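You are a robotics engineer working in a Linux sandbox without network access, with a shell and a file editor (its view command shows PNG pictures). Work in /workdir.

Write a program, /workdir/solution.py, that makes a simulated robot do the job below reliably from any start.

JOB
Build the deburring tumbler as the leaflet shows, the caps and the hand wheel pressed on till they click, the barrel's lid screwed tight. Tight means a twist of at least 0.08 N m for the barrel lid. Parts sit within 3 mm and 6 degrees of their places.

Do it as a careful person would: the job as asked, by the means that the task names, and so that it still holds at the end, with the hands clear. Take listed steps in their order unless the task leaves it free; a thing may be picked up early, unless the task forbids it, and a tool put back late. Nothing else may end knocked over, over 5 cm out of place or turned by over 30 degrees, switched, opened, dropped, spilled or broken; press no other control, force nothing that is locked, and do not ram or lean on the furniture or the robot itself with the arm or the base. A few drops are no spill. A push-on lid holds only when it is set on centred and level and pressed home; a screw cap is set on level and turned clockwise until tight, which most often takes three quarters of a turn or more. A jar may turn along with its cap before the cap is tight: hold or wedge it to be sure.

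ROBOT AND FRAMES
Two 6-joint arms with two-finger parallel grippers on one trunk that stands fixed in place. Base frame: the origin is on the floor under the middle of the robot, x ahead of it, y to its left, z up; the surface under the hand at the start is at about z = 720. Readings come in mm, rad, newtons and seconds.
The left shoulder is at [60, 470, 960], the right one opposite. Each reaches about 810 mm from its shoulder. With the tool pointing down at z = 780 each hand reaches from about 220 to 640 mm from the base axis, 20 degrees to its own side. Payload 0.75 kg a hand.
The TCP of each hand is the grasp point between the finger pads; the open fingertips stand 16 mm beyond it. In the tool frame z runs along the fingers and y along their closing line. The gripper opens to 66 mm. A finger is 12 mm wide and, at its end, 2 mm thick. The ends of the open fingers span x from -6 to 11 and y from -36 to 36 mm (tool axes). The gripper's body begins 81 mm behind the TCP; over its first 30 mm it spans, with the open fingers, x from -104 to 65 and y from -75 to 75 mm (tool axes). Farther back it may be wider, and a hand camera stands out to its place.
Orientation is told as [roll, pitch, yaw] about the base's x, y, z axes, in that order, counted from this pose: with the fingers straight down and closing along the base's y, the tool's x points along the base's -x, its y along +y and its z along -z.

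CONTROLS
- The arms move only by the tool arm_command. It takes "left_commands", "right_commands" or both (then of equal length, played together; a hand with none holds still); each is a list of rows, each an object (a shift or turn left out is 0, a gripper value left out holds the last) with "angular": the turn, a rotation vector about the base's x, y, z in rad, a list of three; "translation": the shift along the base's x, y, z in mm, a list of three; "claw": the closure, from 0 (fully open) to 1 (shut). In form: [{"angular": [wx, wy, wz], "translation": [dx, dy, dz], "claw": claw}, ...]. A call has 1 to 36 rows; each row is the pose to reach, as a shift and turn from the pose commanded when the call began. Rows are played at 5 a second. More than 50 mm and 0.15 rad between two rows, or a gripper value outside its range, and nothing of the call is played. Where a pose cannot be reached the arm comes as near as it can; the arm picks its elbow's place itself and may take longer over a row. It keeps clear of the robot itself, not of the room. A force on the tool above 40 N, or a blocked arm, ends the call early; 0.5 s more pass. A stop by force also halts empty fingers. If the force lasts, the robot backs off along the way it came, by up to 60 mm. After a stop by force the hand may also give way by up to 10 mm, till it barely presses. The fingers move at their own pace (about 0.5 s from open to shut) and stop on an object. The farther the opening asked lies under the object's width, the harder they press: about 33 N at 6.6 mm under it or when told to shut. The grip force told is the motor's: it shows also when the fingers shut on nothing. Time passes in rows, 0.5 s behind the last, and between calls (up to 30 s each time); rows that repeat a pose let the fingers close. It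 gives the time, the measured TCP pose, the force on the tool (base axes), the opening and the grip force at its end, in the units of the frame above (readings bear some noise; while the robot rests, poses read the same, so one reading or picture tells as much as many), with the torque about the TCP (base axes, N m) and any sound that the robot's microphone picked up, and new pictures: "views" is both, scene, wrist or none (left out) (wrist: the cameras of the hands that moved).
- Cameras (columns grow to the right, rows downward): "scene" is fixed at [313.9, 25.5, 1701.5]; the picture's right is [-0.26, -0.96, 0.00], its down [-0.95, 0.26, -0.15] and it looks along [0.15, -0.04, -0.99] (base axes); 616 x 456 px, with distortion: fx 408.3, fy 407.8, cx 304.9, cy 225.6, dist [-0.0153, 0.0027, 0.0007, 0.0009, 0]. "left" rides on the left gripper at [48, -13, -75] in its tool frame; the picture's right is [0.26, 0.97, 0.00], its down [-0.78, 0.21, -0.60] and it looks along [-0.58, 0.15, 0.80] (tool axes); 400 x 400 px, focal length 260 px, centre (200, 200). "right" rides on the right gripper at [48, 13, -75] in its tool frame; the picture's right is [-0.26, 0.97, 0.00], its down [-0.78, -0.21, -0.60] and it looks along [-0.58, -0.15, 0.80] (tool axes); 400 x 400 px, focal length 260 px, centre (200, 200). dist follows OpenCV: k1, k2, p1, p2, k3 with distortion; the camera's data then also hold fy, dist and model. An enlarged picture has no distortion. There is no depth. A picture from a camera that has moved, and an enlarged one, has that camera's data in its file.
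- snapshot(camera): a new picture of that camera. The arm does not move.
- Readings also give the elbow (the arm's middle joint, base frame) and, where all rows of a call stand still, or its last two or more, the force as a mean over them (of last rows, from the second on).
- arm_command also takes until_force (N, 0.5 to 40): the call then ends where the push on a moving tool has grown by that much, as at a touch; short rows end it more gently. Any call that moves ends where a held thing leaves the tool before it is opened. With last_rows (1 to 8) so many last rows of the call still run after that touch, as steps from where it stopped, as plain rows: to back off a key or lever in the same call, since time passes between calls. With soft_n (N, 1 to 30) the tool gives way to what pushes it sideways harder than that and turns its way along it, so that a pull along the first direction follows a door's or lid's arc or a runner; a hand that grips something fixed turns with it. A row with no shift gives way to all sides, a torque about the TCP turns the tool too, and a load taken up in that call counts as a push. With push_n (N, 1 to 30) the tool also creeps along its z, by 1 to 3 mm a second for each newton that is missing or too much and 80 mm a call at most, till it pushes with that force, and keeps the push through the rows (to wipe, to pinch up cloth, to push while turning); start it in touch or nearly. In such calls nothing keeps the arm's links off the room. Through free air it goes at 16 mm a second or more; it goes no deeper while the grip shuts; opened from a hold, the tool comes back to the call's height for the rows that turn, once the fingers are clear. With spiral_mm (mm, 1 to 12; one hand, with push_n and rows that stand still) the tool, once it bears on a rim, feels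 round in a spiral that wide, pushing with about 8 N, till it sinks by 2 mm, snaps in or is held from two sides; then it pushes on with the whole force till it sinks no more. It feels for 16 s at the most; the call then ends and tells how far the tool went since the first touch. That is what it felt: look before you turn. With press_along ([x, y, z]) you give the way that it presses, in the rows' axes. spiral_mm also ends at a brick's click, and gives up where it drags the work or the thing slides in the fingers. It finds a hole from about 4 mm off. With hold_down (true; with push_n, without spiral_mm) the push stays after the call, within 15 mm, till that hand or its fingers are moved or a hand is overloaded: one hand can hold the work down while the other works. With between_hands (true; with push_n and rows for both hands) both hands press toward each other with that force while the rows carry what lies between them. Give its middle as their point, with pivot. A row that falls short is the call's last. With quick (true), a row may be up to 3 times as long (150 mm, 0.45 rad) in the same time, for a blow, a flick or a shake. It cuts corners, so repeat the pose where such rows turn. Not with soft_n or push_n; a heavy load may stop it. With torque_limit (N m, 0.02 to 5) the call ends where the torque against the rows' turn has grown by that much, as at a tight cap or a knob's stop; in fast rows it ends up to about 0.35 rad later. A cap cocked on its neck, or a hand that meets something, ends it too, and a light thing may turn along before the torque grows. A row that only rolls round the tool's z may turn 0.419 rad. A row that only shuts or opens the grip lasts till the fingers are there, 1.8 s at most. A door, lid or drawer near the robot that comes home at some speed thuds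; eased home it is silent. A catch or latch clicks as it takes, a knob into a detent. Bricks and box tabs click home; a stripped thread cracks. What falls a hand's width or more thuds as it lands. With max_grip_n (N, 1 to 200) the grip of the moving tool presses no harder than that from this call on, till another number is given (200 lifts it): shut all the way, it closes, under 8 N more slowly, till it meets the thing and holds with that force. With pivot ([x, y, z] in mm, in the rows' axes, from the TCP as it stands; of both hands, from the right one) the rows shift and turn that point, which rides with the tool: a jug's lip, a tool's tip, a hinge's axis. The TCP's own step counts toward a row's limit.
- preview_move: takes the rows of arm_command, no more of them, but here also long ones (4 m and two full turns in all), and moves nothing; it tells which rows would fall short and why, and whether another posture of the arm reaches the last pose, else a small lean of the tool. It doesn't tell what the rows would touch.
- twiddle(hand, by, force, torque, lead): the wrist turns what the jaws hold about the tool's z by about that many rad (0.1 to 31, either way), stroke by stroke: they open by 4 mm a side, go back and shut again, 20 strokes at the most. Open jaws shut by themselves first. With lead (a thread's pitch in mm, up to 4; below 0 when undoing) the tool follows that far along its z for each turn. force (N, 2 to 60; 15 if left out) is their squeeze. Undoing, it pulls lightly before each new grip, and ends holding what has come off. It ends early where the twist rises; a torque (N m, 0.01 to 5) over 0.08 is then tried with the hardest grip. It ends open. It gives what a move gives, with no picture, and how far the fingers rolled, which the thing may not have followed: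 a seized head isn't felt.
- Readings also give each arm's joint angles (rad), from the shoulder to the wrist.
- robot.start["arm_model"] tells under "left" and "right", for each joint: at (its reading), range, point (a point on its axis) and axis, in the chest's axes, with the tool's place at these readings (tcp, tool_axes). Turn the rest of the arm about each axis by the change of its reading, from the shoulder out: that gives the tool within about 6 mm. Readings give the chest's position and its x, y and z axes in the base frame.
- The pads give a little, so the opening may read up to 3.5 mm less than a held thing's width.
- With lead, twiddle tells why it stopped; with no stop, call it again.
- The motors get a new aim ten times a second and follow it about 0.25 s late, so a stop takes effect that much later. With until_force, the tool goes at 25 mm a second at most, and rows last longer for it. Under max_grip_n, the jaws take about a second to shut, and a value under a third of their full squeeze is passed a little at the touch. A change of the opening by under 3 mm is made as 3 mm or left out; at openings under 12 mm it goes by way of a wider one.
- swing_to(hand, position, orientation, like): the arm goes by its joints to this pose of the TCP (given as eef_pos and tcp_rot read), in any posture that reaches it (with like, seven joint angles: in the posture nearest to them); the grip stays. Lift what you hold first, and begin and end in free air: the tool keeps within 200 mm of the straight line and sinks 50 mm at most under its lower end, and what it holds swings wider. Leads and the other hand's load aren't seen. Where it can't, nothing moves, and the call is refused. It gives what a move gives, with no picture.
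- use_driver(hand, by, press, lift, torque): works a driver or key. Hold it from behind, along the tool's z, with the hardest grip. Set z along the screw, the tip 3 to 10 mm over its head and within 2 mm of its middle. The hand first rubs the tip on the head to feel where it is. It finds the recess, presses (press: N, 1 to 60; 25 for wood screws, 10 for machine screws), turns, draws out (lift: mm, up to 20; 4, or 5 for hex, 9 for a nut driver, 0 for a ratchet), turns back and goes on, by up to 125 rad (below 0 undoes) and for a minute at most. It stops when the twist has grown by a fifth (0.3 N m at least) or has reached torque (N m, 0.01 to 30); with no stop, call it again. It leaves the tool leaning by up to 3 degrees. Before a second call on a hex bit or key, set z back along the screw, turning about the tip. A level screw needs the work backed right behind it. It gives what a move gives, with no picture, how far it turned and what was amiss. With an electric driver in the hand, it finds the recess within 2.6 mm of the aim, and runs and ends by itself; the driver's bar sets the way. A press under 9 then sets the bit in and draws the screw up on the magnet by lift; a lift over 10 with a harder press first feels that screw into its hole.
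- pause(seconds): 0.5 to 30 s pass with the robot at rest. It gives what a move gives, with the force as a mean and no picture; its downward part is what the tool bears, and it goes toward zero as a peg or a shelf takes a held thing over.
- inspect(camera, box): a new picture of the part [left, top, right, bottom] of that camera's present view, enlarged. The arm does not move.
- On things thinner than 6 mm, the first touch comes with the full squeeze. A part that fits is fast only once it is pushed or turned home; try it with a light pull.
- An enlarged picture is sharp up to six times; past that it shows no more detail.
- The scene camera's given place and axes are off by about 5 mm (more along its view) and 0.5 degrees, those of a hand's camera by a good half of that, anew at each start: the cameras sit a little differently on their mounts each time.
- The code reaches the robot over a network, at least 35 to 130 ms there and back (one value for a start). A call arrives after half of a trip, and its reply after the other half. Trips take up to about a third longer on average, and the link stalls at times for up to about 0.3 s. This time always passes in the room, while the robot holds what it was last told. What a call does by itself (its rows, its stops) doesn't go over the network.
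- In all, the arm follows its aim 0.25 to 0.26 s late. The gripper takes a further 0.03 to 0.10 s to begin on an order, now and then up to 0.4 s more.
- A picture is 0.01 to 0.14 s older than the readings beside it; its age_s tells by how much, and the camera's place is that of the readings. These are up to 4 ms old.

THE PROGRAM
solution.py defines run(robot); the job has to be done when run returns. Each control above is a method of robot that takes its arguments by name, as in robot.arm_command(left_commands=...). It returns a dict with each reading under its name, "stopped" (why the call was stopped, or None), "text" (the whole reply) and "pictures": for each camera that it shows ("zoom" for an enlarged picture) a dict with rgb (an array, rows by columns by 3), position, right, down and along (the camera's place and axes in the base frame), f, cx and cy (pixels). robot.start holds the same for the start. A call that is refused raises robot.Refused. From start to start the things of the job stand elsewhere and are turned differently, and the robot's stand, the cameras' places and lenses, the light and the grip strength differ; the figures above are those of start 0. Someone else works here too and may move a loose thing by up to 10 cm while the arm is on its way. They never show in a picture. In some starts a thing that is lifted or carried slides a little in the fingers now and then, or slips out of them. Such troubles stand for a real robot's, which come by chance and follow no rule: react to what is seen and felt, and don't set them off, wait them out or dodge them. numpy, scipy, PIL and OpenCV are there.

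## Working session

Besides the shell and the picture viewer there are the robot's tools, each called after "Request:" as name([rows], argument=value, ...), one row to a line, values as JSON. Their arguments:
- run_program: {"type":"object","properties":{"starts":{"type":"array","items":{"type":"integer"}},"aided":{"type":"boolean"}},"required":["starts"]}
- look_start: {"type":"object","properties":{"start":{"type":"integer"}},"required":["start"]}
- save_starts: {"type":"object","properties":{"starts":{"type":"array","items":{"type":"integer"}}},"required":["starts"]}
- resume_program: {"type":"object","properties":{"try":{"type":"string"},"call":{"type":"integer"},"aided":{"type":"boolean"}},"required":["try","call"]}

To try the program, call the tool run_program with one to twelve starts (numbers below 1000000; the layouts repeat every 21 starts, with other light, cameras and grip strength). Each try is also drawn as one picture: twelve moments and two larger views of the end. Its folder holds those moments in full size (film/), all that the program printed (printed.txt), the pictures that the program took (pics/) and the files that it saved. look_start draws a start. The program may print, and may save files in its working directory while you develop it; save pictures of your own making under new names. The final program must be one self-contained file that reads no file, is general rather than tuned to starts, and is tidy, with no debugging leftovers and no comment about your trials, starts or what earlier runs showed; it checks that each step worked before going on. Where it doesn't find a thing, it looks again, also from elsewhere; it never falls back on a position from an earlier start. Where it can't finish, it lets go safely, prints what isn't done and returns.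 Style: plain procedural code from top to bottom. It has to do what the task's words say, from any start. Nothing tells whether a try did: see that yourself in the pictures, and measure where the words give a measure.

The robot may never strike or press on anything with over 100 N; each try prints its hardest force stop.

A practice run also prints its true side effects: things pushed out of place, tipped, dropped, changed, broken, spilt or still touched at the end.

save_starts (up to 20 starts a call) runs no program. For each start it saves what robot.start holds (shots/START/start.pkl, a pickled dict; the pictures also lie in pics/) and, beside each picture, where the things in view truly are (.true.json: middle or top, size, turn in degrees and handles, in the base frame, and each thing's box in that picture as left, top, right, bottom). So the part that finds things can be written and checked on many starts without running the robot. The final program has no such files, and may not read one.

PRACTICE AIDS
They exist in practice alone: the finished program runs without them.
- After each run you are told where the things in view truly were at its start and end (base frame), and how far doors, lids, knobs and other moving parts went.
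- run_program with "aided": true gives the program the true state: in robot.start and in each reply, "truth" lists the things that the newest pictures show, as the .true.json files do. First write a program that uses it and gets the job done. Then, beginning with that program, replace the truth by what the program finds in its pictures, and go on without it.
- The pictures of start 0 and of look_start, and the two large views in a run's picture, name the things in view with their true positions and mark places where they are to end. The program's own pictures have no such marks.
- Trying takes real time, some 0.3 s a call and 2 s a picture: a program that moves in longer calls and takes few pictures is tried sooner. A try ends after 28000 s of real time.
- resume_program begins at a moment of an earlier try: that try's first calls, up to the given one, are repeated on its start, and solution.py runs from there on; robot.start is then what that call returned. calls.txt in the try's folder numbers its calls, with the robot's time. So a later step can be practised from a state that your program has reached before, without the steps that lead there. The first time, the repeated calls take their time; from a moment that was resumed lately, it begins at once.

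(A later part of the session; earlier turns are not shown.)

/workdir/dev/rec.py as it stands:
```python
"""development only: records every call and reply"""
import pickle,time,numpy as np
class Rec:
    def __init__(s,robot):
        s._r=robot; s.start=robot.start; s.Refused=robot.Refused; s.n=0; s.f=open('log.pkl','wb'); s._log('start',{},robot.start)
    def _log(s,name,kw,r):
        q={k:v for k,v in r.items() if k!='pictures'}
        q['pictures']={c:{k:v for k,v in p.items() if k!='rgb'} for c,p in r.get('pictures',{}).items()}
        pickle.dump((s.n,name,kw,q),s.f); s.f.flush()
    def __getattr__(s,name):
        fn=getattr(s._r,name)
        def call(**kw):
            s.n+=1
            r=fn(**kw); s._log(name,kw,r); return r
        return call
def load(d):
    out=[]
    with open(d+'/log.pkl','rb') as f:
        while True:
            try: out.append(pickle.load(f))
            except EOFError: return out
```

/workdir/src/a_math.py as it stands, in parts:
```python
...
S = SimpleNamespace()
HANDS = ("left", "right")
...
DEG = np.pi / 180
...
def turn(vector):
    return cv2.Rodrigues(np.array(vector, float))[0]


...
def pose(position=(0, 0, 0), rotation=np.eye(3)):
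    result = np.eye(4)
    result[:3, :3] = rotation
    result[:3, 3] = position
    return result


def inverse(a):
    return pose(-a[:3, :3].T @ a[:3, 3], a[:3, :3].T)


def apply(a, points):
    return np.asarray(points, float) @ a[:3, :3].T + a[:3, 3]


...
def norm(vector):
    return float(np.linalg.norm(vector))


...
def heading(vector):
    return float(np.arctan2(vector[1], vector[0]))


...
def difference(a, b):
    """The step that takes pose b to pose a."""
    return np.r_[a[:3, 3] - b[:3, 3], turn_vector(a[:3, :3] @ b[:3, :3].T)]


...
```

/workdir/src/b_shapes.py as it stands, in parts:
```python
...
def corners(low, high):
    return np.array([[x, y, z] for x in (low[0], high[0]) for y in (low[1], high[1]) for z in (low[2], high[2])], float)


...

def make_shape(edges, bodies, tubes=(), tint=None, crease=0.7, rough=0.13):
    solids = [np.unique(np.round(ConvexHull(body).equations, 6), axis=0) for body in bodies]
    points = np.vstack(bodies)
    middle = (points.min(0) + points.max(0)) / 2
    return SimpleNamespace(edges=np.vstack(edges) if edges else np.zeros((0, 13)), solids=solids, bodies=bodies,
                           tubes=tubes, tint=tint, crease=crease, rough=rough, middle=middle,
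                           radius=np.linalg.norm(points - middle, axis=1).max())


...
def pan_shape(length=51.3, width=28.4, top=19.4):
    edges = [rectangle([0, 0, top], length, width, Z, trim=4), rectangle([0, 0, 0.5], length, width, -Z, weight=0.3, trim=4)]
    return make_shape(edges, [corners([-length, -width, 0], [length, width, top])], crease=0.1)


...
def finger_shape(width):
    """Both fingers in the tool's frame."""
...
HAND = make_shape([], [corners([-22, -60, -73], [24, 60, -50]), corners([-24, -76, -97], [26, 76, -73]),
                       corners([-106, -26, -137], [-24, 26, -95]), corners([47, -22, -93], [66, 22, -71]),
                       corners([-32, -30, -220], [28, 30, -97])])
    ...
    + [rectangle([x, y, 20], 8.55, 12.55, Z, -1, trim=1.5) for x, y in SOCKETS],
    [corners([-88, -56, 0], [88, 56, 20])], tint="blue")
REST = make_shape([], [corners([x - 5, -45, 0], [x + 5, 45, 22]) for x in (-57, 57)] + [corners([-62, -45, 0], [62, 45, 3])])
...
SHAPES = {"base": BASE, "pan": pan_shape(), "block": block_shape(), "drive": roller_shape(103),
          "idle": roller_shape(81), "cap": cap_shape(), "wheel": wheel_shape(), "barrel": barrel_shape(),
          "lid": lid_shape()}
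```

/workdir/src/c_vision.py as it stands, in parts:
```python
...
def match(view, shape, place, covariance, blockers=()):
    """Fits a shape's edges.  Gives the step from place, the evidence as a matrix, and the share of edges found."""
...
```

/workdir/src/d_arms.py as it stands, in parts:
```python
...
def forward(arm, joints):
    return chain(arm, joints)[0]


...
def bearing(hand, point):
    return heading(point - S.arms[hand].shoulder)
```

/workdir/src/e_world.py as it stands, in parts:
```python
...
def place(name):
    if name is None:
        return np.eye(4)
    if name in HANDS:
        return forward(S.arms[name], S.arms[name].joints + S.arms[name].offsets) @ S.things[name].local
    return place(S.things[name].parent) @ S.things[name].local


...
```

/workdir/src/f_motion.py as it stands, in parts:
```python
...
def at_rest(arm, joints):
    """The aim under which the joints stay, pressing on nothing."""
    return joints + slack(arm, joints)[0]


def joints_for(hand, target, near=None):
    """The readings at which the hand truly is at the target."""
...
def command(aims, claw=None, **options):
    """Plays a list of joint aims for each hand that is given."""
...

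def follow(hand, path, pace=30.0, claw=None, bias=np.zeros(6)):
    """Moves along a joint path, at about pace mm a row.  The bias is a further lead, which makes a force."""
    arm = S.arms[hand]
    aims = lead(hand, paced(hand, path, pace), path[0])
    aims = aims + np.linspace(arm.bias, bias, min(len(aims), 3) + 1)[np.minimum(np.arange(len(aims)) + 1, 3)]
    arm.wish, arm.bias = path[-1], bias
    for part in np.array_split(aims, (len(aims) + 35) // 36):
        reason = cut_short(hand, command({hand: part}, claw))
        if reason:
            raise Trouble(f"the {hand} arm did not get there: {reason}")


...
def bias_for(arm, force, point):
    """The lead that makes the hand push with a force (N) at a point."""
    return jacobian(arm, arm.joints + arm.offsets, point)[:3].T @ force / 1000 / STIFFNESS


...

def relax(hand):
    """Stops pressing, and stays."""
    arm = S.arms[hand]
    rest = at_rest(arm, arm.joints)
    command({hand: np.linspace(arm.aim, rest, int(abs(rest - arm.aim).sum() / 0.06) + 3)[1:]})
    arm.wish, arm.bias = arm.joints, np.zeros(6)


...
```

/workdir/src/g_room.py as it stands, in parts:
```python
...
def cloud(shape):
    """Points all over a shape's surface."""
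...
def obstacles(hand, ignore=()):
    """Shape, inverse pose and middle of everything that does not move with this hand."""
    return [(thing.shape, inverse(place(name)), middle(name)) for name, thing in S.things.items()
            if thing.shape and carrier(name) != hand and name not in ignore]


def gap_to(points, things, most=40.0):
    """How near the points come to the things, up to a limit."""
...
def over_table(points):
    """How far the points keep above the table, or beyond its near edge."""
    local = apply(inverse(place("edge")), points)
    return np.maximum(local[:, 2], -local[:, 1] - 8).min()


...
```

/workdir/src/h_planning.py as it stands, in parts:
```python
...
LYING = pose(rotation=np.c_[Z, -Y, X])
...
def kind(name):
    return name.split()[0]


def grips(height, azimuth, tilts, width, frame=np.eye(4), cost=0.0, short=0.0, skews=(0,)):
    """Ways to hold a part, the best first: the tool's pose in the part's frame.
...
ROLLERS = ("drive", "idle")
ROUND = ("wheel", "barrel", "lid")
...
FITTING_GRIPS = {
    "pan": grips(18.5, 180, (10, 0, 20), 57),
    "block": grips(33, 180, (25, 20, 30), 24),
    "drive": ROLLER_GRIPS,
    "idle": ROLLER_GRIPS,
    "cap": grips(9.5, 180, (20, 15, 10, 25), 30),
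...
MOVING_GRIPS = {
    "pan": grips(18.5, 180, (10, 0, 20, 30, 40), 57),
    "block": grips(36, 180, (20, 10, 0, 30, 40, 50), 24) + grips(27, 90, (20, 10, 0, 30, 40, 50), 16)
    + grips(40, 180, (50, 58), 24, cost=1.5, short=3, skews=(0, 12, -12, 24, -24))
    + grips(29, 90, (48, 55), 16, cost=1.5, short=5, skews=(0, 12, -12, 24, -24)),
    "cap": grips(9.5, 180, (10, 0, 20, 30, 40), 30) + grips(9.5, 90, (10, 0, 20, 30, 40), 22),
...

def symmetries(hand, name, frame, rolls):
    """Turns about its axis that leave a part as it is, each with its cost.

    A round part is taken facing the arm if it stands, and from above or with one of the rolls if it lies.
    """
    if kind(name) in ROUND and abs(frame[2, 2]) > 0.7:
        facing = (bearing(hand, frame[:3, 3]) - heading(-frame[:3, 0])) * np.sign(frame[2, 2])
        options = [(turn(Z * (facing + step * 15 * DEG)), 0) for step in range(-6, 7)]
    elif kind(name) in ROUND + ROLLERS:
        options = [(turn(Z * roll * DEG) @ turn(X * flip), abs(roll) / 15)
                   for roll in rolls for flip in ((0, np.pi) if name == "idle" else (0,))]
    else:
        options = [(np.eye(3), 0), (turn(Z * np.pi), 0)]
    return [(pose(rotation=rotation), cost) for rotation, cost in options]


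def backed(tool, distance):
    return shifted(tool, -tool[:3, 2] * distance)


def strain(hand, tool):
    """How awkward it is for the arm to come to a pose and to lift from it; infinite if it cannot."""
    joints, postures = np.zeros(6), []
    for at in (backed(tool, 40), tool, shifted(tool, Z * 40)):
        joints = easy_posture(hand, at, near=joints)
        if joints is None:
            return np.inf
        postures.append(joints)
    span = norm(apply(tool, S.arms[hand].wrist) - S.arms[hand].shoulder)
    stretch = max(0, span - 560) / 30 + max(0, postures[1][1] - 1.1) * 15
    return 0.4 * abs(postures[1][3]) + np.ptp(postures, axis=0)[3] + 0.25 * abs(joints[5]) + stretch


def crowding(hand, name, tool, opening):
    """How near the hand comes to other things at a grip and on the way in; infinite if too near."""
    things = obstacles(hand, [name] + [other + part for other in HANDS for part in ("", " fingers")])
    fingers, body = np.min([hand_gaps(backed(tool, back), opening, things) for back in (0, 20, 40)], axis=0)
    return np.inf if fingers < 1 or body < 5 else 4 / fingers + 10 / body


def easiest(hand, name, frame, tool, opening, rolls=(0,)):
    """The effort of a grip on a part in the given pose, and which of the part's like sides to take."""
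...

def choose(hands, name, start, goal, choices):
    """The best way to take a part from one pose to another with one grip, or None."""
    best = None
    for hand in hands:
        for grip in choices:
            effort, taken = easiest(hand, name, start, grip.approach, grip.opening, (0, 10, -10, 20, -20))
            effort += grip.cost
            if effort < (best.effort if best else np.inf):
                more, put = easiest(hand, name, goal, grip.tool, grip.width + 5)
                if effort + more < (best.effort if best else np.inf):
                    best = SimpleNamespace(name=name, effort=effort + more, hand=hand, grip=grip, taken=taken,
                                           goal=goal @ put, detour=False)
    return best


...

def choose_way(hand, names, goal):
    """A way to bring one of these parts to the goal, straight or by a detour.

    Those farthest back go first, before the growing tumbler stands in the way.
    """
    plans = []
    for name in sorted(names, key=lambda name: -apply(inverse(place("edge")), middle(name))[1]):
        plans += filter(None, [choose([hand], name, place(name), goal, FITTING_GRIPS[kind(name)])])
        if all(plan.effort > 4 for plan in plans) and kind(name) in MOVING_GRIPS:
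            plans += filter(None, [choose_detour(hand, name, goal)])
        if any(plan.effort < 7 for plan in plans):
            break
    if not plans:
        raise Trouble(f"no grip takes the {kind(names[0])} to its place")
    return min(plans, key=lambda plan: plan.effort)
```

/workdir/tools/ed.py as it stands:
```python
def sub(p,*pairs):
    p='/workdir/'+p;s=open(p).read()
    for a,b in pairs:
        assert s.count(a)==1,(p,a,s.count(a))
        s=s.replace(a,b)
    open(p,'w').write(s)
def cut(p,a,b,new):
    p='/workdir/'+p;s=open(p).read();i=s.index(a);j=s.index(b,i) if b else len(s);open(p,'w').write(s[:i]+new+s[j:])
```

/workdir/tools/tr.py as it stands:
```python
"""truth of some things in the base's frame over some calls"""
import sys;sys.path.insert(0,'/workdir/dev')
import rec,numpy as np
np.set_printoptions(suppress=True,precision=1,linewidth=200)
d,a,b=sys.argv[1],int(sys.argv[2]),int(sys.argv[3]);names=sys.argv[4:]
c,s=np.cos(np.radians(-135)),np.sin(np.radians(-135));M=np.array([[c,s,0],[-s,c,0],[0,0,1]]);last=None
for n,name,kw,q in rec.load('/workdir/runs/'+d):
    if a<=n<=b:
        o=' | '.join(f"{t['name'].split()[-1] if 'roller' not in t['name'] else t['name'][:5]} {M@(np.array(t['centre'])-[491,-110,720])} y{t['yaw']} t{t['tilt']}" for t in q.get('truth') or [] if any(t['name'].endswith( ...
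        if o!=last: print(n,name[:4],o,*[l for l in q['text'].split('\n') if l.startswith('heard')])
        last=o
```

```bash
cd /workdir; f(){ grep -v " obs \|fits" runs/$1/dev.txt | awk -F'[][]' -v a=$2 -v b=$3 '($2>=a && $2<=b)' | cut -c1-130; }; f 036_start6 62 84; python3 tools/tr.py 036_start6 66 73 pan; f 036_start6 112 152; python3 - <<'E'
import sys;sys.path.insert(0,'/workdir/dev')
import rec,numpy as np
np.set_printoptions(suppress=True,precision=1,linewidth=200)
c,s=np.cos(np.radians(-135)),np.sin(np.radians(-135));M=np.array([[c,s,0],[-s,c,0],[0,0,1]])
for n,name,kw,q in rec.load('/workdir/runs/036_start6'):
    if 124<=n<=129 or 135<=n<=140 or 148<=n<=152:
        for t in q.get('truth') or []:
            p=M@(np.array(t['centre'])-[491,-110,720])
            if 'block' in t['name'] and abs(p[0]-72)<15 and abs(p[1]+21)<15: print(n,p-[72,-21,33],t['yaw'],t['tilt'])
E
```

```text
[65] hold pan True [ 0.43 -0.07 -1.66  0.05  1.08  0.18]
[68] hold pan True [ 0.38 -0.12 -1.52  0.07  0.77 -0.05]
[68] hover [ 3.41  2.5  15.97]
[69] guide [4.0, 2.5, 9] (0, 0, 0) -> [ 1.35  2.35 10.13] [15.7  -1.79  3.8 ]
[70] guide [4.0, 2.5, 8] [0, 0, -3] -> [0.53 2.82 9.09] [4.67 0.01 5.7 ]
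[71] guide [-4.0, -1.5, 7] [-1, -2.5, -3.5] -> [0.7  2.3  8.63] [16.54  2.03 15.8 ]
[72] guide [-2.0, -1, 3] [0, -1, -3.5] -> [0.08 2.29 8.68] [-9.06  1.67  8.2 ]
[72] FIT FAILED pan
[77] hold pan True [ 0.41 -0.12 -1.88 -0.01 -0.06 -0.21]
[78] hover [ 3.49  3.18 14.7 ]
[79] guide [4.0, 2.5, 9] (0, 0, 0) -> [ 4.34  3.07 10.12] [ 5.09 -0.55  6.5 ]
[80] guide [4.0, 2.5, 8] [0, 0, -3] -> [3.84 3.09 9.89] [-0.5   0.49 13.4 ]
[81] guide [-4.0, -1.5, 7] [-1, -2.5, -3.5] -> [ 0.57 -1.03  1.6 ] [23.4   1.99  6.4 ]
[82] guide [-2.0, -1, 3] [0, -1, -3.5] -> [ 0.35 -0.56  1.05] [-16.34   1.71  -0.2 ]
[83] guide [0, 0, -1] [0, 0, -5] -> [-0.33 -0.62 -0.01] [-16.48   1.71   2.5 ]
66 arm_ pan [ 1.4  2.8 56. ] y-135.0 t3
67 arm_ pan [ 2.1  2.1 36. ] y-135.0 t3
69 arm_ pan [-0.7  2.1 30. ] y-135.0 t3
70 arm_ pan [-1.4  2.8 29. ] y-135.0 t3
71 arm_ pan [-1.4  1.4 29. ] y-135.0 t3
72 arm_ pan [-1.4  1.4 29. ] y-135.0 t2
[119] hold block 1 True [-0.69 -0.08 -0.23  0.05 -0.33 -0.05]
[122] hold block 1 True [-0.51 -0.11 -0.35  0.11 -0.12 -0.02]
[125] hover [ 1.98  3.13 14.68]
[126] guide [2.3, 2.5, 9] (0, 0, 0) -> [1.33 3.03 9.7 ] [-1.06  0.49  6.6 ]
[127] guide [2.3, 2.5, 8] [0, 0, -3] -> [1.07 2.96 9.39] [-0.78  0.77 12.3 ]
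[128] guide [-2.3, -1.5, 7] [-1, -2.5, -3.5] -> [-3.33  0.82  8.79] [ 9.88  3.6  10.1 ]
[129] guide [-1.15, -1, 3] [0, -1, -3.5] -> [-3.65  0.58  8.98] [-7.44  1.86  4.8 ]
[129] FIT FAILED block 1
[134] hold block 1 True [ 2.18 -0.2  -1.76  0.21  5.34 -0.18]
[136] hover [ 3.    2.64 14.34]
[137] guide [2.3, 2.5, 9] (0, 0, 0) -> [2.91 3.09 9.65] [ 6.22 -0.1   5.1 ]
[138] guide [2.3, 2.5, 8] [0, 0, -3] -> [1.69 3.32 9.31] [4.73 0.66 7.7 ]
[139] guide [-2.3, -1.5, 7] [-1, -2.5, -3.5] -> [-2.16  1.49  8.56] [12.71  3.33 12.1 ]
[140] guide [-1.15, -1, 3] [0, -1, -3.5] -> [-2.3   1.19  8.64] [-2.62  0.48  8.  ]
[140] FIT FAILED block 1
[145] hold block 1 True [ 3.51 -0.21 -2.94  0.22  7.8  -0.28]
[147] hover [ 2.29  2.01 14.85]
[148] guide [2.3, 2.5, 9] (0, 0, 0) -> [2.47 3.12 9.53] [2.19 0.65 6.5 ]
[149] guide [2.3, 2.5, 8] [0, 0, -3] -> [1.51 2.89 9.38] [1.77 0.36 8.7 ]
[150] guide [-2.3, -1.5, 7] [-1, -2.5, -3.5] -> [-2.22  0.82  9.09] [10.95  2.54 11.2 ]
[151] guide [-1.15, -1, 3] [0, -1, -3.5] -> [-1.37 -0.6   2.62] [-11.74   0.35  -4.4 ]
[152] guide [0, 0, -1] [0, 0, -5] -> [-0.74 -0.71 -0.59] [-10.82   0.29   0.7 ]
124 [-0.6  0.5 14. ] -136.0 7
125 [-0.6  1.9 15. ] -136.0 7
126 [-1.3  1.2 10. ] -136.0 7
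127 [-1.3  1.2 10. ] -136.0 7
128 [-4.8 -0.9 10. ] -136.0 12
129 [-4.1 -0.2 10. ] -135.0 9
135 [ 0.1 -0.2 17. ] -135.0 9
136 [ 0.1  1.2 15. ] -135.0 8
137 [ 0.8  1.9 10. ] -135.0 8
138 [-0.6  1.9 10. ] -135.0 8
139 [-4.1 -0.2 10. ] -135.0 10
140 [-3.4  0.5 10. ] -135.0 6
148 [-0.6  1.9 10. ] -135.0 8
149 [-1.3  1.2 10. ] -135.0 8
150 [-4.1 -0.2 10. ] -135.0 10
151 [-2.7 -1.6  3. ] -135.0 7
152 [-1.3 -0.2  0. ] -135.0 2
```

```bash
cd /workdir; f(){ grep -v " obs \|fits" runs/$1/dev.txt | awk -F'[][]' -v a=$2 -v b=$3 '($2>=a && $2<=b)' | cut -c1-130; }; f 036_start0 322 400;  python3 - <<'E'
import sys;sys.path.insert(0,'/workdir/dev')
import rec,numpy as np
np.set_printoptions(suppress=True,precision=1,linewidth=200)
c,s=np.cos(np.radians(-135)),np.sin(np.radians(-135));M=np.array([[c,s,0],[-s,c,0],[0,0,1]]);last=''
for n,name,kw,q in rec.load('/workdir/runs/036_start0'):
    if 326<=n<=398:
        o=''
        for t in q.get('truth') or []:
            p=M@(np.array(t['centre'])-[491,-110,720])
            if 'cap' in t['name'] and abs(p[0]+72)<15 and abs(p[1]-21)<15: o=f"{p-[-72,21,53]} {t['yaw']} {t['tilt']}"
        if o!=last: print(n,o,end=' ; ')
        last=o
E
```

```text
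[323] hold cap 2 True [-0.07 -0.04 -0.85  0.    0.59 -0.06]
[324] hover [-0.6   2.75 16.79]
[325] guide [ 0.   3.  11.3] (0, 0, 0) -> [ 0.83  2.   11.09] [-1.56 -0.13  2.9 ]
[327] poise [0.69 3.36 9.08]
[328] guide [ 0.  -1.8  9.8] (0, 0, 0) -> [ 0.22 -0.55  9.41] [-19.05   5.95  -5.2 ]
[330] poise [ 0.16 -0.8   8.52]
[331] guide [0, np.float64(-2.0), 6] (0, 0, 0) -> [-0.1  -0.71  5.7 ] [-13.42   1.94  -4.  ]
[332] guide [0, np.float64(-1.0), 3] (0, 0, 0) -> [ 0.28 -0.74  2.62] [15.95 -3.38  2.2 ]
[333] guide [0.  0.  3.5] (0, 0, 0) -> [-0.83 -0.12  5.3 ] [16.32 -2.32  1.8 ]
[336] poise [ 0.13 -0.04  4.  ]
[337] guide [0, 0, -1.3] [0, 0, -3] -> [-1.76 -0.02  2.47] [-2.19 -0.05 11.  ]
[338] guide [0, 0, -1.6] [0, 0, -6] -> [-1.4   0.04  2.47] [ 5.8  -0.05 14.  ]
[339] guide [0, 0, -1.9] [0, 0, -9] -> [-1.38  0.17  2.46] [-6.29  0.83 19.2 ]
[340] guide [0, 0, -2.2] [0, 0, -12] -> [-0.87  0.5   2.26] [ 5.09 -0.32 23.7 ]
[341] guide [0, 0, -2.5] [0, 0, -15] -> [0.52 0.38 1.43] [ 2.61 -0.52 25.3 ]
[342] guide [0, 0, -2.8] [0, 0, -18] -> [1.18 0.45 0.04] [-11.73   1.65  30.7 ]
[343] guide [0, 0, -3.1] [0, 0, -21] -> [ 1.57  0.51 -0.27] [ 0.37  1.62 33.8 ]
[344] guide [0, 0, -3.4] [0, 0, -24] -> [ 2.17  0.54 -0.58] [ 1.62 -0.79 34.7 ]
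[345] guide [0, 0, -3.7] [0, 0, -27] -> [ 2.5   0.54 -0.99] [-1.7   0.29 37.8 ]
[345] FIT FAILED cap 2
[350] hold cap 2 True [-0.24 -0.07 -1.45 -0.02  0.74 -0.06]
[354] hover [-0.29  3.04 15.8 ]
[355] guide [ 0.   3.  11.3] (0, 0, 0) -> [-0.44  3.02 12.92] [-3.67  1.02  3.8 ]
[356] poise [ 0.07  2.38 10.11]
[357] guide [ 0.  -1.8  9.8] (0, 0, 0) -> [ 0.45 -0.75  9.62] [-19.05   5.67  -4.6 ]
[359] poise [ 0.36 -1.86  9.02]
[360] guide [0, np.float64(-2.0), 6] (0, 0, 0) -> [ 0.2  -1.01  5.87] [-13.14   1.66  -6.4 ]
[361] guide [0, np.float64(-1.0), 3] (0, 0, 0) -> [-0.11 -1.04  4.32] [14.76 -2.17  2.1 ]
[362] guide [0.  0.  3.5] (0, 0, 0) -> [-0.12 -0.37  4.6 ] [-2.69  0.16  1.  ]
[366] poise [-0.27 -0.23  3.8 ]
[367] guide [0, 0, -1.3] [0, 0, -3] -> [ 2.12 -0.37 -0.7 ] [10.25 -1.   10.4 ]
[368] guide [0, 0, -1.6] [0, 0, -6] -> [ 1.32 -0.16 -1.1 ] [11.09 -1.58 14.  ]
[369] guide [0, 0, -1.9] [0, 0, -9] -> [ 1.12  0.06 -1.11] [ 5.65 -0.61 17.7 ]
[370] guide [0, 0, -2.2] [0, 0, -12] -> [ 1.11  0.05 -1.21] [-8.41  0.99 23.  ]
[371] guide [0, 0, -2.5] [0, 0, -15] -> [ 1.34  0.11 -1.02] [ 9.25 -1.56 24.9 ]
[372] guide [0, 0, -2.8] [0, 0, -18] -> [ 1.34  0.25 -1.21] [-4.17  0.39 31.5 ]
[373] guide [0, 0, -3.1] [0, 0, -21] -> [ 1.55  0.32 -1.21] [-11.38   0.87  34.5 ]
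[373] FIT FAILED cap 2
[378] hold cap 2 True [-0.48 -0.09 -2.27 -0.03  0.65 -0.07]
[379] hover [-0.13  3.83 16.29]
[380] guide [ 0.   3.  11.3] (0, 0, 0) -> [-0.07  3.2  12.3 ] [ 0.7  -0.29  2.6 ]
[385] poise [-1.33  3.37 12.32]
[386] guide [ 0.  -1.8  9.8] (0, 0, 0) -> [-0.41 -0.34  9.52] [-21.72   6.98  -3.8 ]
[390] poise [ 0.03 -1.39  9.03]
[391] guide [0, np.float64(-2.0), 6] (0, 0, 0) -> [-0.06 -0.98  5.37] [-15.18   2.61  -4.7 ]
[392] guide [0, np.float64(-1.0), 3] (0, 0, 0) -> [ 0.23 -0.7   3.01] [15.75 -2.75  1.1 ]
[393] guide [0.  0.  3.5] (0, 0, 0) -> [-0.31 -0.11  4.69] [ 9.46 -1.5   0.9 ]
[394] poise [-0.31 -0.1   4.19]
[395] guide [0, 0, -1.3] [0, 0, -3] -> [ 0.84  0.28 -0.21] [ 3.11 -0.03  9.8 ]
[396] guide [0, 0, -1.6] [0, 0, -6] -> [ 0.34  0.28 -0.48] [ 0.64  0.49 12.7 ]
[397] guide [0, 0, -1.9] [0, 0, -9] -> [ 0.27  0.35 -0.87] [-6.72 -0.15 17.6 ]
[398] guide [0, 0, -2.2] [0, 0, -12] -> [ 0.58  0.21 -1.08] [-8.04  2.19 20.1 ]
[399]    !! None ['heard: snap']
[399] guide [0, 0, -2.5] [0, 0, -15] -> [ 1.15  0.12 -2.61] [ 7.63 -0.77 21.9 ]
326 [3.4 3.7 9. ] -135.0 14 ; 327 [2.  5.2 9. ] -135.0 13 ; 328 [ 2.   0.9 10. ] -135.0 14 ; 330 [2.  0.9 9. ] -135.0 14 ; 331 [ 2.  -0.5  6. ] -135.0 2 ; 332 [ 2.  -0.5  3. ] -135.0 0 ; 333 [1.3 0.2 6. ] -135.0 0 ; 334 [1.3 0.2 5. ] -135.0 0 ; 335 [1.3 0.2 4. ] -135.0 0 ; 336 [2.  0.9 4. ] -135.0 0 ; 337 [-0.1  0.2  3. ] -135.0 1 ; 340 [1.3 0.2 3. ] -135.0 2 ; 341 [2.7 0.2 2. ] -135.0 5 ; 342 [2.7 0.2 1. ] -135.0 10 ; 343 [2.7 0.2 1. ] -135.0 11 ; 344 [ 3.4 -0.5  1. ] -135.0 11 ; 346 [4.1 0.2 2. ] -135.0 10 ; 347 [ 4.1  0.2 14. ] -135.0 10 ; 348 [ 0.6  5.2 44. ] -137.0 18 ; 349 [ 2.   5.2 21. ] -138.0 18 ; 351 [ 2.   5.2 16. ] -138.0 18 ; 352 [ 0.6  5.2 16. ] -138.0 18 ; 353 [ 0.6  5.2 17. ] -138.0 18 ; 354 [ 0.6  5.2 18.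 ] -138.0 18 ; 355 [ 0.6  5.2 15. ] -138.0 18 ; 356 [ 1.3  4.5 12. ] -138.0 18 ; 357 [ 1.3  1.6 12. ] -138.0 18 ; 358 [ 1.3  1.6 10. ] -138.0 18 ; 359 [ 1.3  0.2 11. ] -137.0 18 ; 360 [ 1.3 -1.2  8. ] -135.0 11 ; 361 [ 0.6 -0.5  7. ] -135.0 11 ; 363 [1.3 0.2 7. ] -135.0 11 ; 366 [ 0.6 -0.5  6. ] -135.0 11 ; 367 [2.7 0.2 1. ] -135.0 11 ; 368 [ 2.  -0.5  1. ] -135.0 11 ; 370 [ 2.  -0.5  1. ] -135.0 10 ; 373 [ 2.  -0.5  1. ] -135.0 11 ; 374 [1.3 0.2 4. ] -135.0 10 ; 375 [-0.1  0.2 17. ] -135.0 10 ; 376 [ 1.3  5.9 40. ] -138.0 17 ; 377 [ 0.6  5.2 22. ] -138.0 18 ; 379 [ 0.6  5.2 18. ] -138.0 17 ; 380 [ 0.6  5.2 14. ] -138.0 18 ; 381 [-0.1  5.9 11. ] -137.0 18 ; 382 [ 2.   5.2 10. ] -138.0 17 ; 383 [ 0.6  5.2 10. ] -138.0 18 ; 384 [ 2.   5.2 10. ] -138.0 17 ; 385 [-0.8  5.2 14. ] -137.0 18 ; 386 [-0.1  1.6 12. ] -137.0 18 ; 388 [-0.1  1.6 12. ] -138.0 18 ; 389 [ 0.6  0.9 11. ] -137.0 18 ; 391 [-0.1 -1.2  8. ] -135.0 11 ; 392 [ 0.6 -0.5  5. ] -135.0 11 ; 393 [-0.1  0.2  7. ] -135.0 11 ; 394 [-0.1  0.2  6. ] -135.0 11 ; 395 [1.3 0.2 2. ] -135.0 10 ; 396 [ 0.6 -0.5  2. ] -135.0 10 ; 397 [ 0.6 -0.5  1. ] -135.0 9 ; 398 [1.3 0.2 1. ] -135.0 7 ; 
```

```bash
cd /workdir; python3 - <<'E'
import glob,re,numpy as np
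for f in sorted(glob.glob('runs/03[56]*/dev.txt')):
    o=''
    for l in open(f):
        m=re.match(r'\[(\d+)\] guide \[0, 0, (-[\d.]+)\] \[0, 0, -(\d+)\] -> \[(.*?)\]',l)
        if m and m[2]!='-1':
            v=np.array(m[4].split(),float)
            if m[3]=='3': print(o) if o else 0; o=f'{f[5:-8]} {m[1]:>4} x{v[0]:5.1f} z:'
            o+=f' {v[2]:.1f}'
        if 'heard: snap' in l and o and '!!' in l: o+=' *'
    if o: print(o)
E
```

```text
 -0.2 0.9 * -0.0 * 0.4 0.3 0.2 0.1 0.0 -0.2
036_start0  337 x -1.8 z: 2.5 2.5 2.5 2.3 1.4 0.0 -0.3 -0.6 -1.0
036_start0  367 x  2.1 z: -0.7 -1.1 -1.1 -1.2 -1.0 -1.2 -1.2
036_start0  395 x  0.8 z: -0.2 -0.5 -0.9 -1.1 * -2.6
036_start0  431 x -0.7 z: 1.9 1.7 * 0.8
036_start0  497 x -2.0 z: 2.2 * 1.2
036_start0  528 x -1.0 z: 1.5 1.5 * 0.5
036_start3  329 x -0.5 z: 1.3 1.1 0.9 * -0.1
036_start3  363 x -1.4 z: 1.5 1.3 1.1 * -0.1
036_start3  399 x -0.1 z: 1.3 1.0 * 0.2 *
036_start3  430 x -1.2 z: 1.1 *
036_start4  476 x -1.3 z: -0.1
036_start4  525 x -0.5 z: 1.5 1.0 0.8 * 0.1
036_start4  569 x -1.4 z: 0.8 * -0.1
036_start4  608 x -1.6 z: 1.7 * 0.5 *
036_start6  413 x -0.9 z: 0.9 0.6 * -0.4
036_start6  488 x -1.6 z: 1.4 0.9 * 0.1
036_start6  552 x -1.0 z: 0.9 * 0.1
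036_start6  589 x -1.0 z: 0.9 * 0.1 *
036_start9  383 x -0.8 z: 1.9 1.5 * 0.5
036_start9  415 x -0.9 z: 1.9 1.6 * 0.6
036_start9  467 x -1.9 z: 1.4 1.3 * 0.4
036_start9  501 x -1.0 z: 1.3 * 0.4 *
```

```bash
cd /workdir; for k in "036_start4 54" "036_start4 158" "036_start4 198" "036_start4 201" "036_start9 89" "036_start9 216"; do set -- $k; grep "^\[$2\]" runs/$1/dev.txt | cut -c1-150; done; python3 - <<'E'
import sys;sys.path.insert(0,'tools')
from PIL import Image
ims=[Image.open(f'runs/{d}/o{n:04d}.jpg').convert('RGB') for d,n in (('036_start4',54),('036_start4',158),('036_start4',198),('036_start4',201),('036_start9',89),('036_start9',216))]
W=Image.new('RGB',(1500,1000))
for i,im in enumerate(ims): W.paste(im.resize((500,int(500*im.height/im.width))),(i%3*500,i//3*500))
W.save('v/a.jpg',quality=88)
E
```

```text
[54]   fits pan [0.78, 0.78]
[54]   obs right 259 pan 0.78 [-1.34 -0.78 -1.87 -0.04  0.07  0.1 ] sd [1.06 0.98 0.91 0.31 0.32 0.36]
[54]   obs right 259 block 1 0.78 [ 0.76  0.63  1.24  0.26 -0.28  0.13] sd [1.1  1.08 0.81 0.28 0.3  0.73]
[54]   obs right 259 block 2 0.83 [-0.08 -0.29  0.3  -0.04 -0.11 -0.09] sd [0.56 0.53 0.53 0.22 0.23 0.76]
[54]   obs right 259 block 3 0.85 [-0.04  0.05  0.01 -0.01 -0.    0.19] sd [0.55 0.4  0.41 0.19 0.15 0.67]
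[54]   obs right 259 block 4 0.33 [ 0.  0. -0.  0. -0. -0.] sd [0.56 0.4  0.39 0.18 0.13 0.69]
[54] TROUBLE the block 4 is no longer where it was
[158]   obs left 259 block 2 0.91 [ 0.11 -0.07 -0.12  0.03  0.03 -0.06] sd [0.36 0.29 0.41 0.39 0.46 0.43]
[158] hold block 2 True [-0.35  0.09 -0.36  0.02 -0.06  0.12]
[158]   obs left 259 base 0.34 [ 0. -0. -0. -0. -0.  0.] sd [1.   1.03 0.96 0.28 0.28 0.32]
[158] TROUBLE the base is no longer where it was
[198]   obs left 259 block 2 0.89 [ 0.04  0.06 -2.18  0.38  0.17 -0.03] sd [0.37 0.3  0.3  0.42 0.48 0.43]
[198] hold block 2 True [-0.17  0.13  0.72 -0.1  -0.02  0.16]
[198]   obs left 259 barrel 0.28 [ 0. -0.  0.  0.  0. -0.] sd [0.87 1.38 1.31 0.27 0.27 0.31]
[198] TROUBLE the barrel is no longer where it was
[89]   obs right 259 block 4 0.94 [ 0.64  0.4  -0.56  0.29 -0.58  0.02] sd [0.76 0.59 0.39 1.22 1.42 0.44]
[89] hold block 4 True [ 0.14 -0.19  1.02  0.16  0.41 -0.24]
[89]   obs right 259 block 2 0.27 [ 0.  0.  0. -0. -0.  0.] sd [1.51 1.85 1.47 0.29 0.31 0.66]
[89] TROUBLE the block 2 is no longer where it was
[216]   obs left 259 block 2 0.95 [ 0.05  0.05  0.04  0.   -0.04 -0.08] sd [0.33 0.27 0.38 0.38 0.43 0.39]
[216] hold block 2 True [ 0.18  0.05 -0.15  0.14  0.1  -0.01]
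[216]   obs left 259 base 0.14 [-0.  0.  0. -0. -0.  0.] sd [0.97 1.03 1.   0.27 0.27 0.31]
[216] TROUBLE the base is no longer where it wasTraceback (most recent call last):
  File "<stdin>", line 3, in <module>
    fp = builtins.open(filename, "rb")
FileNotFoundError: [Errno 2] No such file or directory: 'runs/036_start4/o0201.jpg'
```

```bash
cd /workdir; cat > tools/ov.py <<'E'
"""montage of overlays: run:call ..."""
import sys
from PIL import Image,ImageDraw
A=[a.split(':') for a in sys.argv[1:]];k=min(len(A),3) if len(A)!=4 else 2;w=1400//k if k>1 else 900;w=min(w,640) if k>1 else w
ims=[Image.open(f'/workdir/runs/{d}/o{int(n):04d}.jpg').convert('RGB') for d,n in A]
W=Image.new('RGB',(k*w,w*((len(A)+k-1)//k)))
for i,im in enumerate(ims):
    im=im.resize((w,int(w*im.height/im.width)));ImageDraw.Draw(im).text((4,4),':'.join(A[i]),fill='yellow');W.paste(im,(i%k*w,i//k*w))
W.save('/workdir/v/a.jpg',quality=88)
E
python3 tools/ov.py 036_start4:54 036_start4:158 036_start4:198 036_start9:89 036_start9:216 036_start0:350
```

```text
(no output)
```

View /workdir/v/a.jpg

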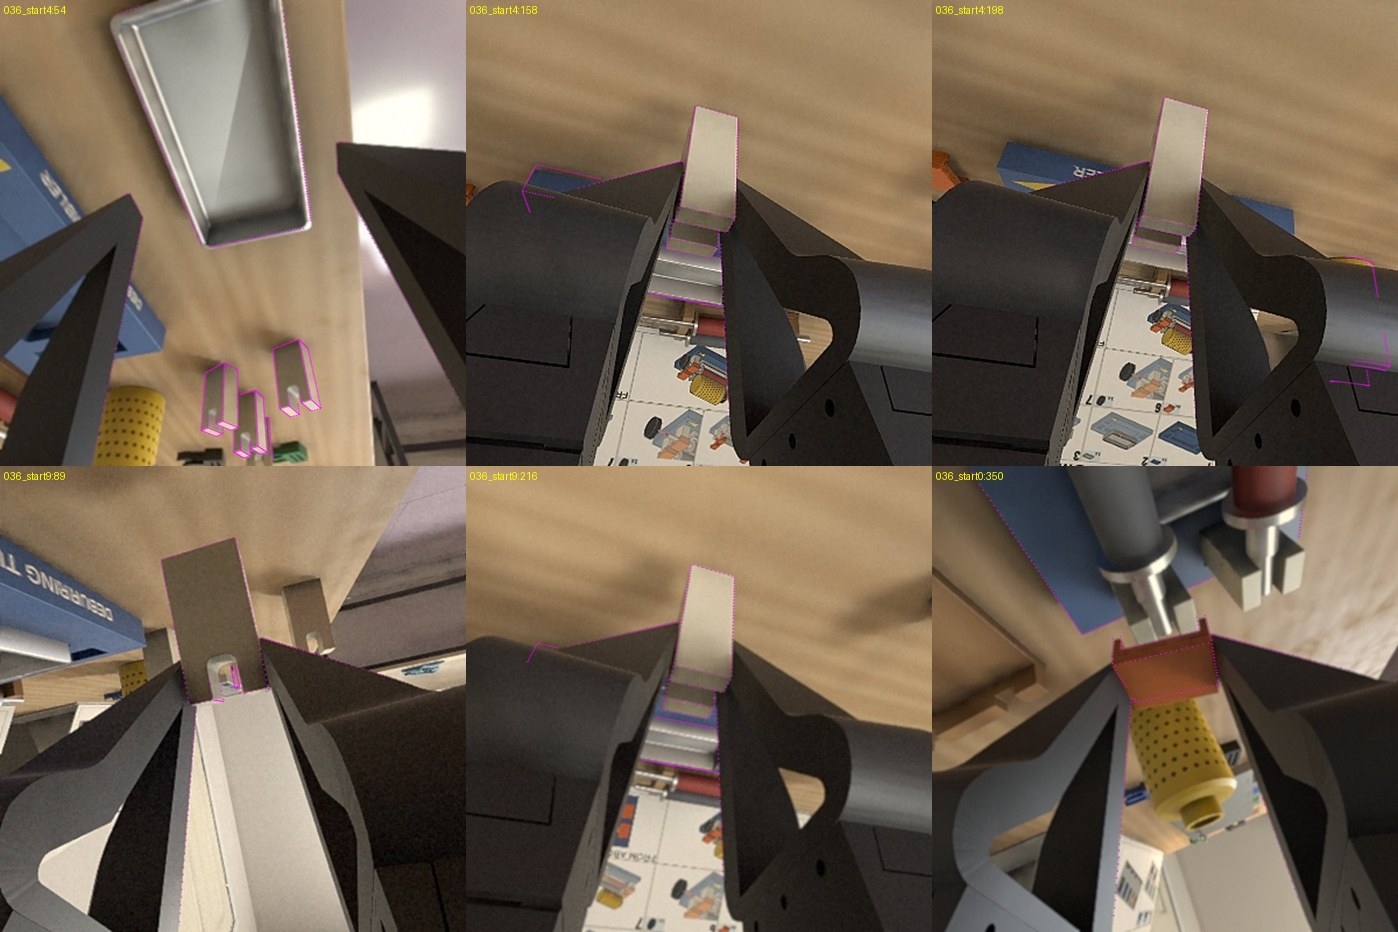

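```bash
cd /workdir; cat tools/ed.py; cat > /tmp/e1.py <<'E'
exec(open('/workdir/tools/ed.py').read())
sub('src/b_shapes.py',
('''def make_shape(''','''def tray(outer, inner, floor, top):
    """The floor and the four walls of an open box, from its half sizes."""
    (x, y), (u, v) = outer, inner
    return [corners([-x, -y, 0], [x, y, floor])] + [corners([a, b, 0], [c, d, top]) for a, b, c, d in (
        (-x, -y, -u, y), (u, -y, x, y), (-x, -y, x, -v), (-x, v, x, y))]


def make_shape('''),
('''[corners([-length, -width, 0], [length, width, top])], crease=0.1)''','''tray((length, width), (length - 3, width - 3), 1.5, top), crease=0.1)'''),
('''    [corners([-88, -56, 0], [88, 56, 20])], tint="blue")''','''    tray((88, 56), (52.7, 29.7), 10, 20), tint="blue")'''))
sub('src/f_motion.py',
('''def follow(hand''','''def divided(arm, aims):
    """The aims, with more between those that lie too far apart for one row."""
    result = [arm.aim]
    for aim in aims:
        step = difference(forward(arm, aim), forward(arm, result[-1]))
        result += list(np.linspace(result[-1], aim, int(max(norm(step[:3]) / 45, norm(step[3:]) / 0.13)) + 2)[1:])
    return result[1:]


def follow(hand'''),
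('''    aims = aims + np.linspace(arm.bias, bias, min(len(aims), 3) + 1)[np.minimum(np.arange(len(aims)) + 1, 3)]
''','''    aims = divided(arm, aims + np.linspace(arm.bias, bias, 4)[np.minimum(np.arange(len(aims)) + 1, 3)])
'''),
('''def relax(hand):''','''def bear(hand, target, force, point):
    """Holds a pose for long, pushing; the aims do not lead, or the joints would creep after them."""
    arm = S.arms[hand]
    arm.wish, arm.bias = joints_for(hand, target, arm.wish), bias_for(arm, force, point)
    aim = at_rest(arm, arm.wish) + arm.bias
    command({hand: np.linspace(arm.aim, aim, int(abs(aim - arm.aim).sum() / 0.02) + 2)[1:]})


def relax(hand):'''))
cut('src/h_planning.py','def symmetries(','def backed(','''# The ways a part can lie, the one in which it is taken for fitting first.
UPRIGHT, ON_SIDE, ON_EDGE, OVERTURNED = np.eye(3), LYING[:3, :3], turn(Z * np.pi / 2) @ turn(X * np.pi / 2), turn(Y * np.pi)
RESTS = {"pan": [UPRIGHT, ON_SIDE, ON_EDGE, OVERTURNED], "block": [UPRIGHT, ON_SIDE, ON_EDGE, OVERTURNED],
         "cap": [UPRIGHT, ON_SIDE, ON_EDGE, OVERTURNED], "wheel": [UPRIGHT, ON_SIDE, OVERTURNED],
         "lid": [UPRIGHT, ON_SIDE, OVERTURNED], "barrel": [UPRIGHT, ON_SIDE], "drive": [ON_SIDE], "idle": [ON_SIDE]}
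# The lines along which a part can be gripped from all round: height on its axis, azimuth of the hand, width.
SPANS = {"pan": [(10, 180, 57)], "block": [(23, 180, 24), (21, 90, 16)], "cap": [(6.5, 180, 30), (9, 90, 22)],
         "wheel": [(12, 180, 40)], "lid": [(7, 180, 33)], "barrel": [(48, 180, 56)], "drive": [(0, 180, 18)],
         "idle": [(0, 180, 18)]}


def resting(part, rotation):
    """The pose of a part that lies with these axes on the level z = 0, around the origin."""
    shape = SHAPES[part]
    centre = rotation @ shape.middle
    return pose([-centre[0], -centre[1], -(np.vstack(shape.bodies) @ rotation[2]).min()], rotation)


def turning_grips(name):
    """Ways to hold a part that has fallen, or is to be turned over."""
    result, shape = [], S.things[name].shape
    for height, azimuth, width in SPANS[kind(name)]:
        for tilt in range(-180, 180, 15):
            for short in (0, 2.5, 5):
                grip = grips(height, azimuth, (tilt,), width, cost=short / 4)[0]
                grip.tool = grip.approach = backed(grip.tool, short)
                if gap_to(apply(inverse(grip.tool), cloud(shape)), [(HAND, np.eye(4), HAND.middle)]) > 5:
                    result.append(grip)
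    return result


def symmetries(hand, name, frame, rolls):
    """Turns about its axis that leave a part as it is, each with its cost.

    A round part is taken facing the arm if it stands, and from above or with one of the rolls if it lies.
    """
    if kind(name) in ROUND and abs(frame[2, 2]) > 0.7:
        facing = (bearing(hand, frame[:3, 3]) - heading(-frame[:3, 0])) * np.sign(frame[2, 2])
        options = [(turn(Z * (facing + step * 15 * DEG)), 0) for step in range(-6, 7)]
    elif kind(name) in ROUND + ROLLERS:
        options = [(turn(Z * (roll + half) * DEG) @ turn(X * flip), abs(roll) / 15)
                   for roll in rolls for half in (0, 180) for flip in ((0, np.pi) if name == "idle" else (0,))]
    else:
        options = [(np.eye(3), 0), (turn(Z * np.pi), 0)]
    return [(pose(rotation=rotation), cost) for rotation, cost in options]


''')
sub('src/h_planning.py',
('''    joints, postures = np.zeros(6), []
    for at in''','''    if tool[2, 2] > 0:
        return np.inf
    joints, postures = np.zeros(6), []
    for at in'''),
('''    things = obstacles(hand, [name] + [other + part for other in HANDS for part in ("", " fingers")])
    fingers, body =''','''    if over_table(apply(tool, np.vstack(finger_shape(round(opening)).bodies))) < 0.3:
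        return np.inf
    things = surroundings(name)
    fingers, body ='''),
('''def crowding(''','''def surroundings(name):
    """All obstacles but a part and the hands."""
    return obstacles("", [name] + [hand + part for hand in HANDS for part in ("", " fingers")])


def crowding('''))
cut('src/h_planning.py','def choose(hands','def choose_way(','''def takings(hands, name, start, choices):
    """The ways to take a part in a pose, the easiest first: effort, hand, grip and side."""
    result = []
    for hand in hands:
        for grip in choices:
            effort, side = easiest(hand, name, start, grip.approach, grip.opening, (0, 10, -10, 20, -20))
            if effort < np.inf:
                result.append((effort + grip.cost, hand, grip, side))
    return sorted(result, key=lambda option: option[0])


def choose(name, options, goal):
    """The best of these takings whose grip also brings the part to the goal, or None."""
    best = None
    for effort, hand, grip, taken in options:
        if effort < (best.effort if best else np.inf):
            more, side = easiest(hand, name, goal, grip.tool, grip.width + 5)
            if effort + more < (best.effort if best else np.inf):
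                best = SimpleNamespace(name=name, effort=effort + more, hand=hand, grip=grip, taken=taken,
                                       goal=goal @ side, detour=False)
    return best


def choose_fitting(hand, name, start, goal):
    return choose(name, takings([hand], name, start, FITTING_GRIPS[kind(name)]), goal)


def free_spots(name, rest):
    """Spots along the table's near edge, the roomiest first, each with the poses in which the part has room there."""
    things, points = surroundings(name), cloud(S.things[name].shape)
    yaws = (0,) if kind(name) in ROUND and rest is not ON_SIDE else (0, 25, -25, 50, -50)
    yaws += (180, 205, 155) if rest is not UPRIGHT and len(yaws) > 1 else ()
    abreast, spots = apply(inverse(place("edge")), place("base")[:3, 3])[0], []
    for x in range(-90, 211, 30):
        for y in (80, 60) if x < 120 else (80, 120, 160, 200):
            spot = place("edge") @ pose([abreast + x, y, 0])
            stages = [spot @ resting(kind(name), turn(Z * yaw * DEG) @ rest) for yaw in yaws]
            room = gap_to(apply(stages[0], points), things)
            if room > 12:
                spots.append((abs(x) / 30 - room, spot, [stage for stage in stages if gap_to(apply(stage, points), things, 9) > 8]))
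    return [spot[1:] for spot in sorted(spots, key=lambda spot: spot[0])]


def choose_detour(hand, name, goal):
    """The best way to put a part where the hand can take it on to its goal, or else a quarter turn nearer to that."""
    part, now = kind(name), inverse(place("table")) @ place(name)
    standing = part in MOVING_GRIPS and now[2, 2] > 0.995 and abs(now[2, 3]) < 2
    choices = MOVING_GRIPS[part] if standing else turning_grips(name)
    options = takings(HANDS, name, place(name), choices)
    for rank, rest in enumerate(RESTS[part][:1 if standing else None] if options else ()):
        plans = []
        for spot, stages in free_spots(name, rest):
            for stage in stages:
                plan = choose(name, options, stage)
                if plan and rank:
                    nearer = spot @ resting(part, ON_SIDE if rest is OVERTURNED else UPRIGHT)
                    onward = choose(name, takings(["right"], name, stage, choices), nearer)
                else:
                    onward = plan and choose_fitting(hand, name, stage, goal)
                if onward:
                    plan.effort, plan.detour = plan.effort + onward.effort + 0.5 + 5 * rank, True
                    plans.append(plan)
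            if len(plans) >= 8:
                break
        if plans:
            return min(plans, key=lambda plan: plan.effort)
    return None


''')
sub('src/h_planning.py',
('''[choose([hand], name, place(name), goal, FITTING_GRIPS[kind(name)])])
        if all(plan.effort > 4 for plan in plans) and kind(name) in MOVING_GRIPS:''','''[choose_fitting(hand, name, place(name), goal)])
        if all(plan.effort > 4 and kind(name) not in ROLLERS for plan in plans):'''))
E
python3 /tmp/e1.py; cat tools/feas.py; cat dev/fake.py | head -n 40
```

```text
def sub(p,*pairs):
    p='/workdir/'+p;s=open(p).read()
    for a,b in pairs:
        assert s.count(a)==1,(p,a,s.count(a))
        s=s.replace(a,b)
    open(p,'w').write(s)
def cut(p,a,b,new):
    p='/workdir/'+p;s=open(p).read();i=s.index(a);j=s.index(b,i) if b else len(s);open(p,'w').write(s[:i]+new+s[j:])
exec(open('/workdir/dev/load.py').read())
import time
cv2.setNumThreads(1)
TR=pickle.load(open('/workdir/truth0.pkl','rb'))
def world(i):
    r=SimpleNamespace(start=pickle.load(open(f'/workdir/shots/{i}/start.pkl','rb')));set_up(r);from_truth(TR[i])
    if 'base' not in S.things: settle('base','table',shifted(BT,-TABLE*Z),spread([.5,.5,.03],[.03,.03,.5]),BASE)
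def d(p): return 'NONE' if p is None else f"{p.hand[0]}{p.grip.width}t{p.grip.tilt}e{p.effort:.1f}"
def do(names,goal,hand='right',final=None):
    b=inverse(place('base'));names=[n for n in S.things if kind(n)==names and S.things[n].parent=='table'];s=f"{names[0][:2]}:"
    try: p=choose_way(hand,names,goal)
    except Trouble: settle(names[0],'base',b@goal,spread(1,1));return s+'NONE'
    name=p.name;s+=d(p)
    if p.effort>6: s+=str(apply(b,place(name)[:3,3])[:2].round())
    if p.detour: s+='>'+d(choose([hand],name,p.goal,goal,FITTING_GRIPS[kind(name)]))
    settle(name,'base',b@(goal if final is None else final),spread(1,1))
    return s
if __name__=='__main__':
  for i in map(int,sys.argv[1:]):
    t=time.time();world(i);B=place('base');o=[]
    o+=[do('pan',B@pose([0,0,10]))]
    for (x,y) in SOCKETS[::-1]: o+=[do('block',B@pose([x,y,10]))]
    o+=[do('drive',B@pose([0,-21,47])@LYING),do('idle',B@pose([0,21,47])@LYING)]
    for k,(x,y) in enumerate(SOCKETS): o+=[do('cap',B@pose([x,y,47]))]
    o+=[do('wheel',B@pose([91,-21,47])@LYING@pose(rotation=turn(Z*np.pi)))]
    o+=[do('barrel',B@swivelled(BARREL,[0,0,66],SLANT),final=B@BARREL)]
    o+=[do('lid',B@pose([43.3-96.5,0,AXIS+4],turn(X*45*DEG)@turn(-Y*np.pi/2)),'left')]
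    print(i,' '.join(o),f'{time.time()-t:.0f}s',flush=True)
"""offline robot whose scene camera is a stored mosaic"""
exec(open('/workdir/dev/load.py').read())
class Fake:
        d=pickle.load(open(path,'rb'));s.d=d;s.start=d['start'];s.n=0;s.pics=0
        f=d['full'];s.k=k=5;H,W=f['rgb'].shape[:2];s.F=f['f']*k;s.C=(np.array([f['cx'],f['cy']])+.5)*k-.5
        K=np.array([[f['f'],0,f['cx']],[0,f.get('fy',f['f']),f['cy']],[0,0,1]]);s.K=np.array([[s.F,0,s.C[0]],[0,s.F,s.C[1]],[0,0,1]])
        m=cv2.initUndistortRectifyMap(K,np.array(f['dist'] if f.get('dist') is not None else [0]*5,float),None,s.K,(W*k,H*k),cv2.CV_32FC1)
        s.M=cv2.remap(f['rgb'],*m,cv2.INTER_LINEAR);s.A=np.c_[f['right'],f['down'],f['along']]
        for t in d['tiles']:
            Kt=np.array([[t['f'],0,t['cx']],[0,t['f'],t['cy']],[0,0,1]]);At=np.c_[t['right'],t['down'],t['along']]
            Hm=s.K@s.A.T@At@np.linalg.inv(Kt)
            w=cv2.warpPerspective(t['rgb'],Hm,(W*k,H*k),flags=cv2.INTER_CUBIC);mk=cv2.warpPerspective(np.full(t['rgb'].shape[:2],255,np.uint8),Hm,(W*k,H*k))
            mk=cv2.erode(mk,np.ones((7,7)))==255;s.M[mk]=w[mk]
    def snapshot(s,camera): s.pics+=1;return dict(s.d['reply'],pictures={'scene':s.d['full']})
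    def inspect(s,camera,box):
        s.pics+=1;f=s.d['full'];H,W=f['rgb'].shape[:2];z=min(W/(box[2]-box[0]),H/(box[3]-box[1]))
        F=f['f']*z;c=(np.array([f['cx'],f['cy']])-box[:2]+.5)*z-.5;K=np.array([[F,0,c[0]],[0,F,c[1]],[0,0,1]])
        M=cv2.GaussianBlur(s.M,(0,0),.4*s.k/z) if z<4 else s.M
        return dict(pictures={'zoom':dict(rgb=cv2.warpPerspective(M,K@np.linalg.inv(s.K),(W,H)),f=F,cx=c[0],cy=c[1],position=f['position'],right=f['right'],down=f['down'],along=f['along'])})
def fake(i,run='033'):
    f=glob.glob(f'/workdir/runs/*_start{i}/data.pkl')[-1];r=Fake(f);set_up(r)
    for n,name,kw,q in rec.load(f[:-9]): take_readings(q)
    return r
cv2.setNumThreads(1)
```

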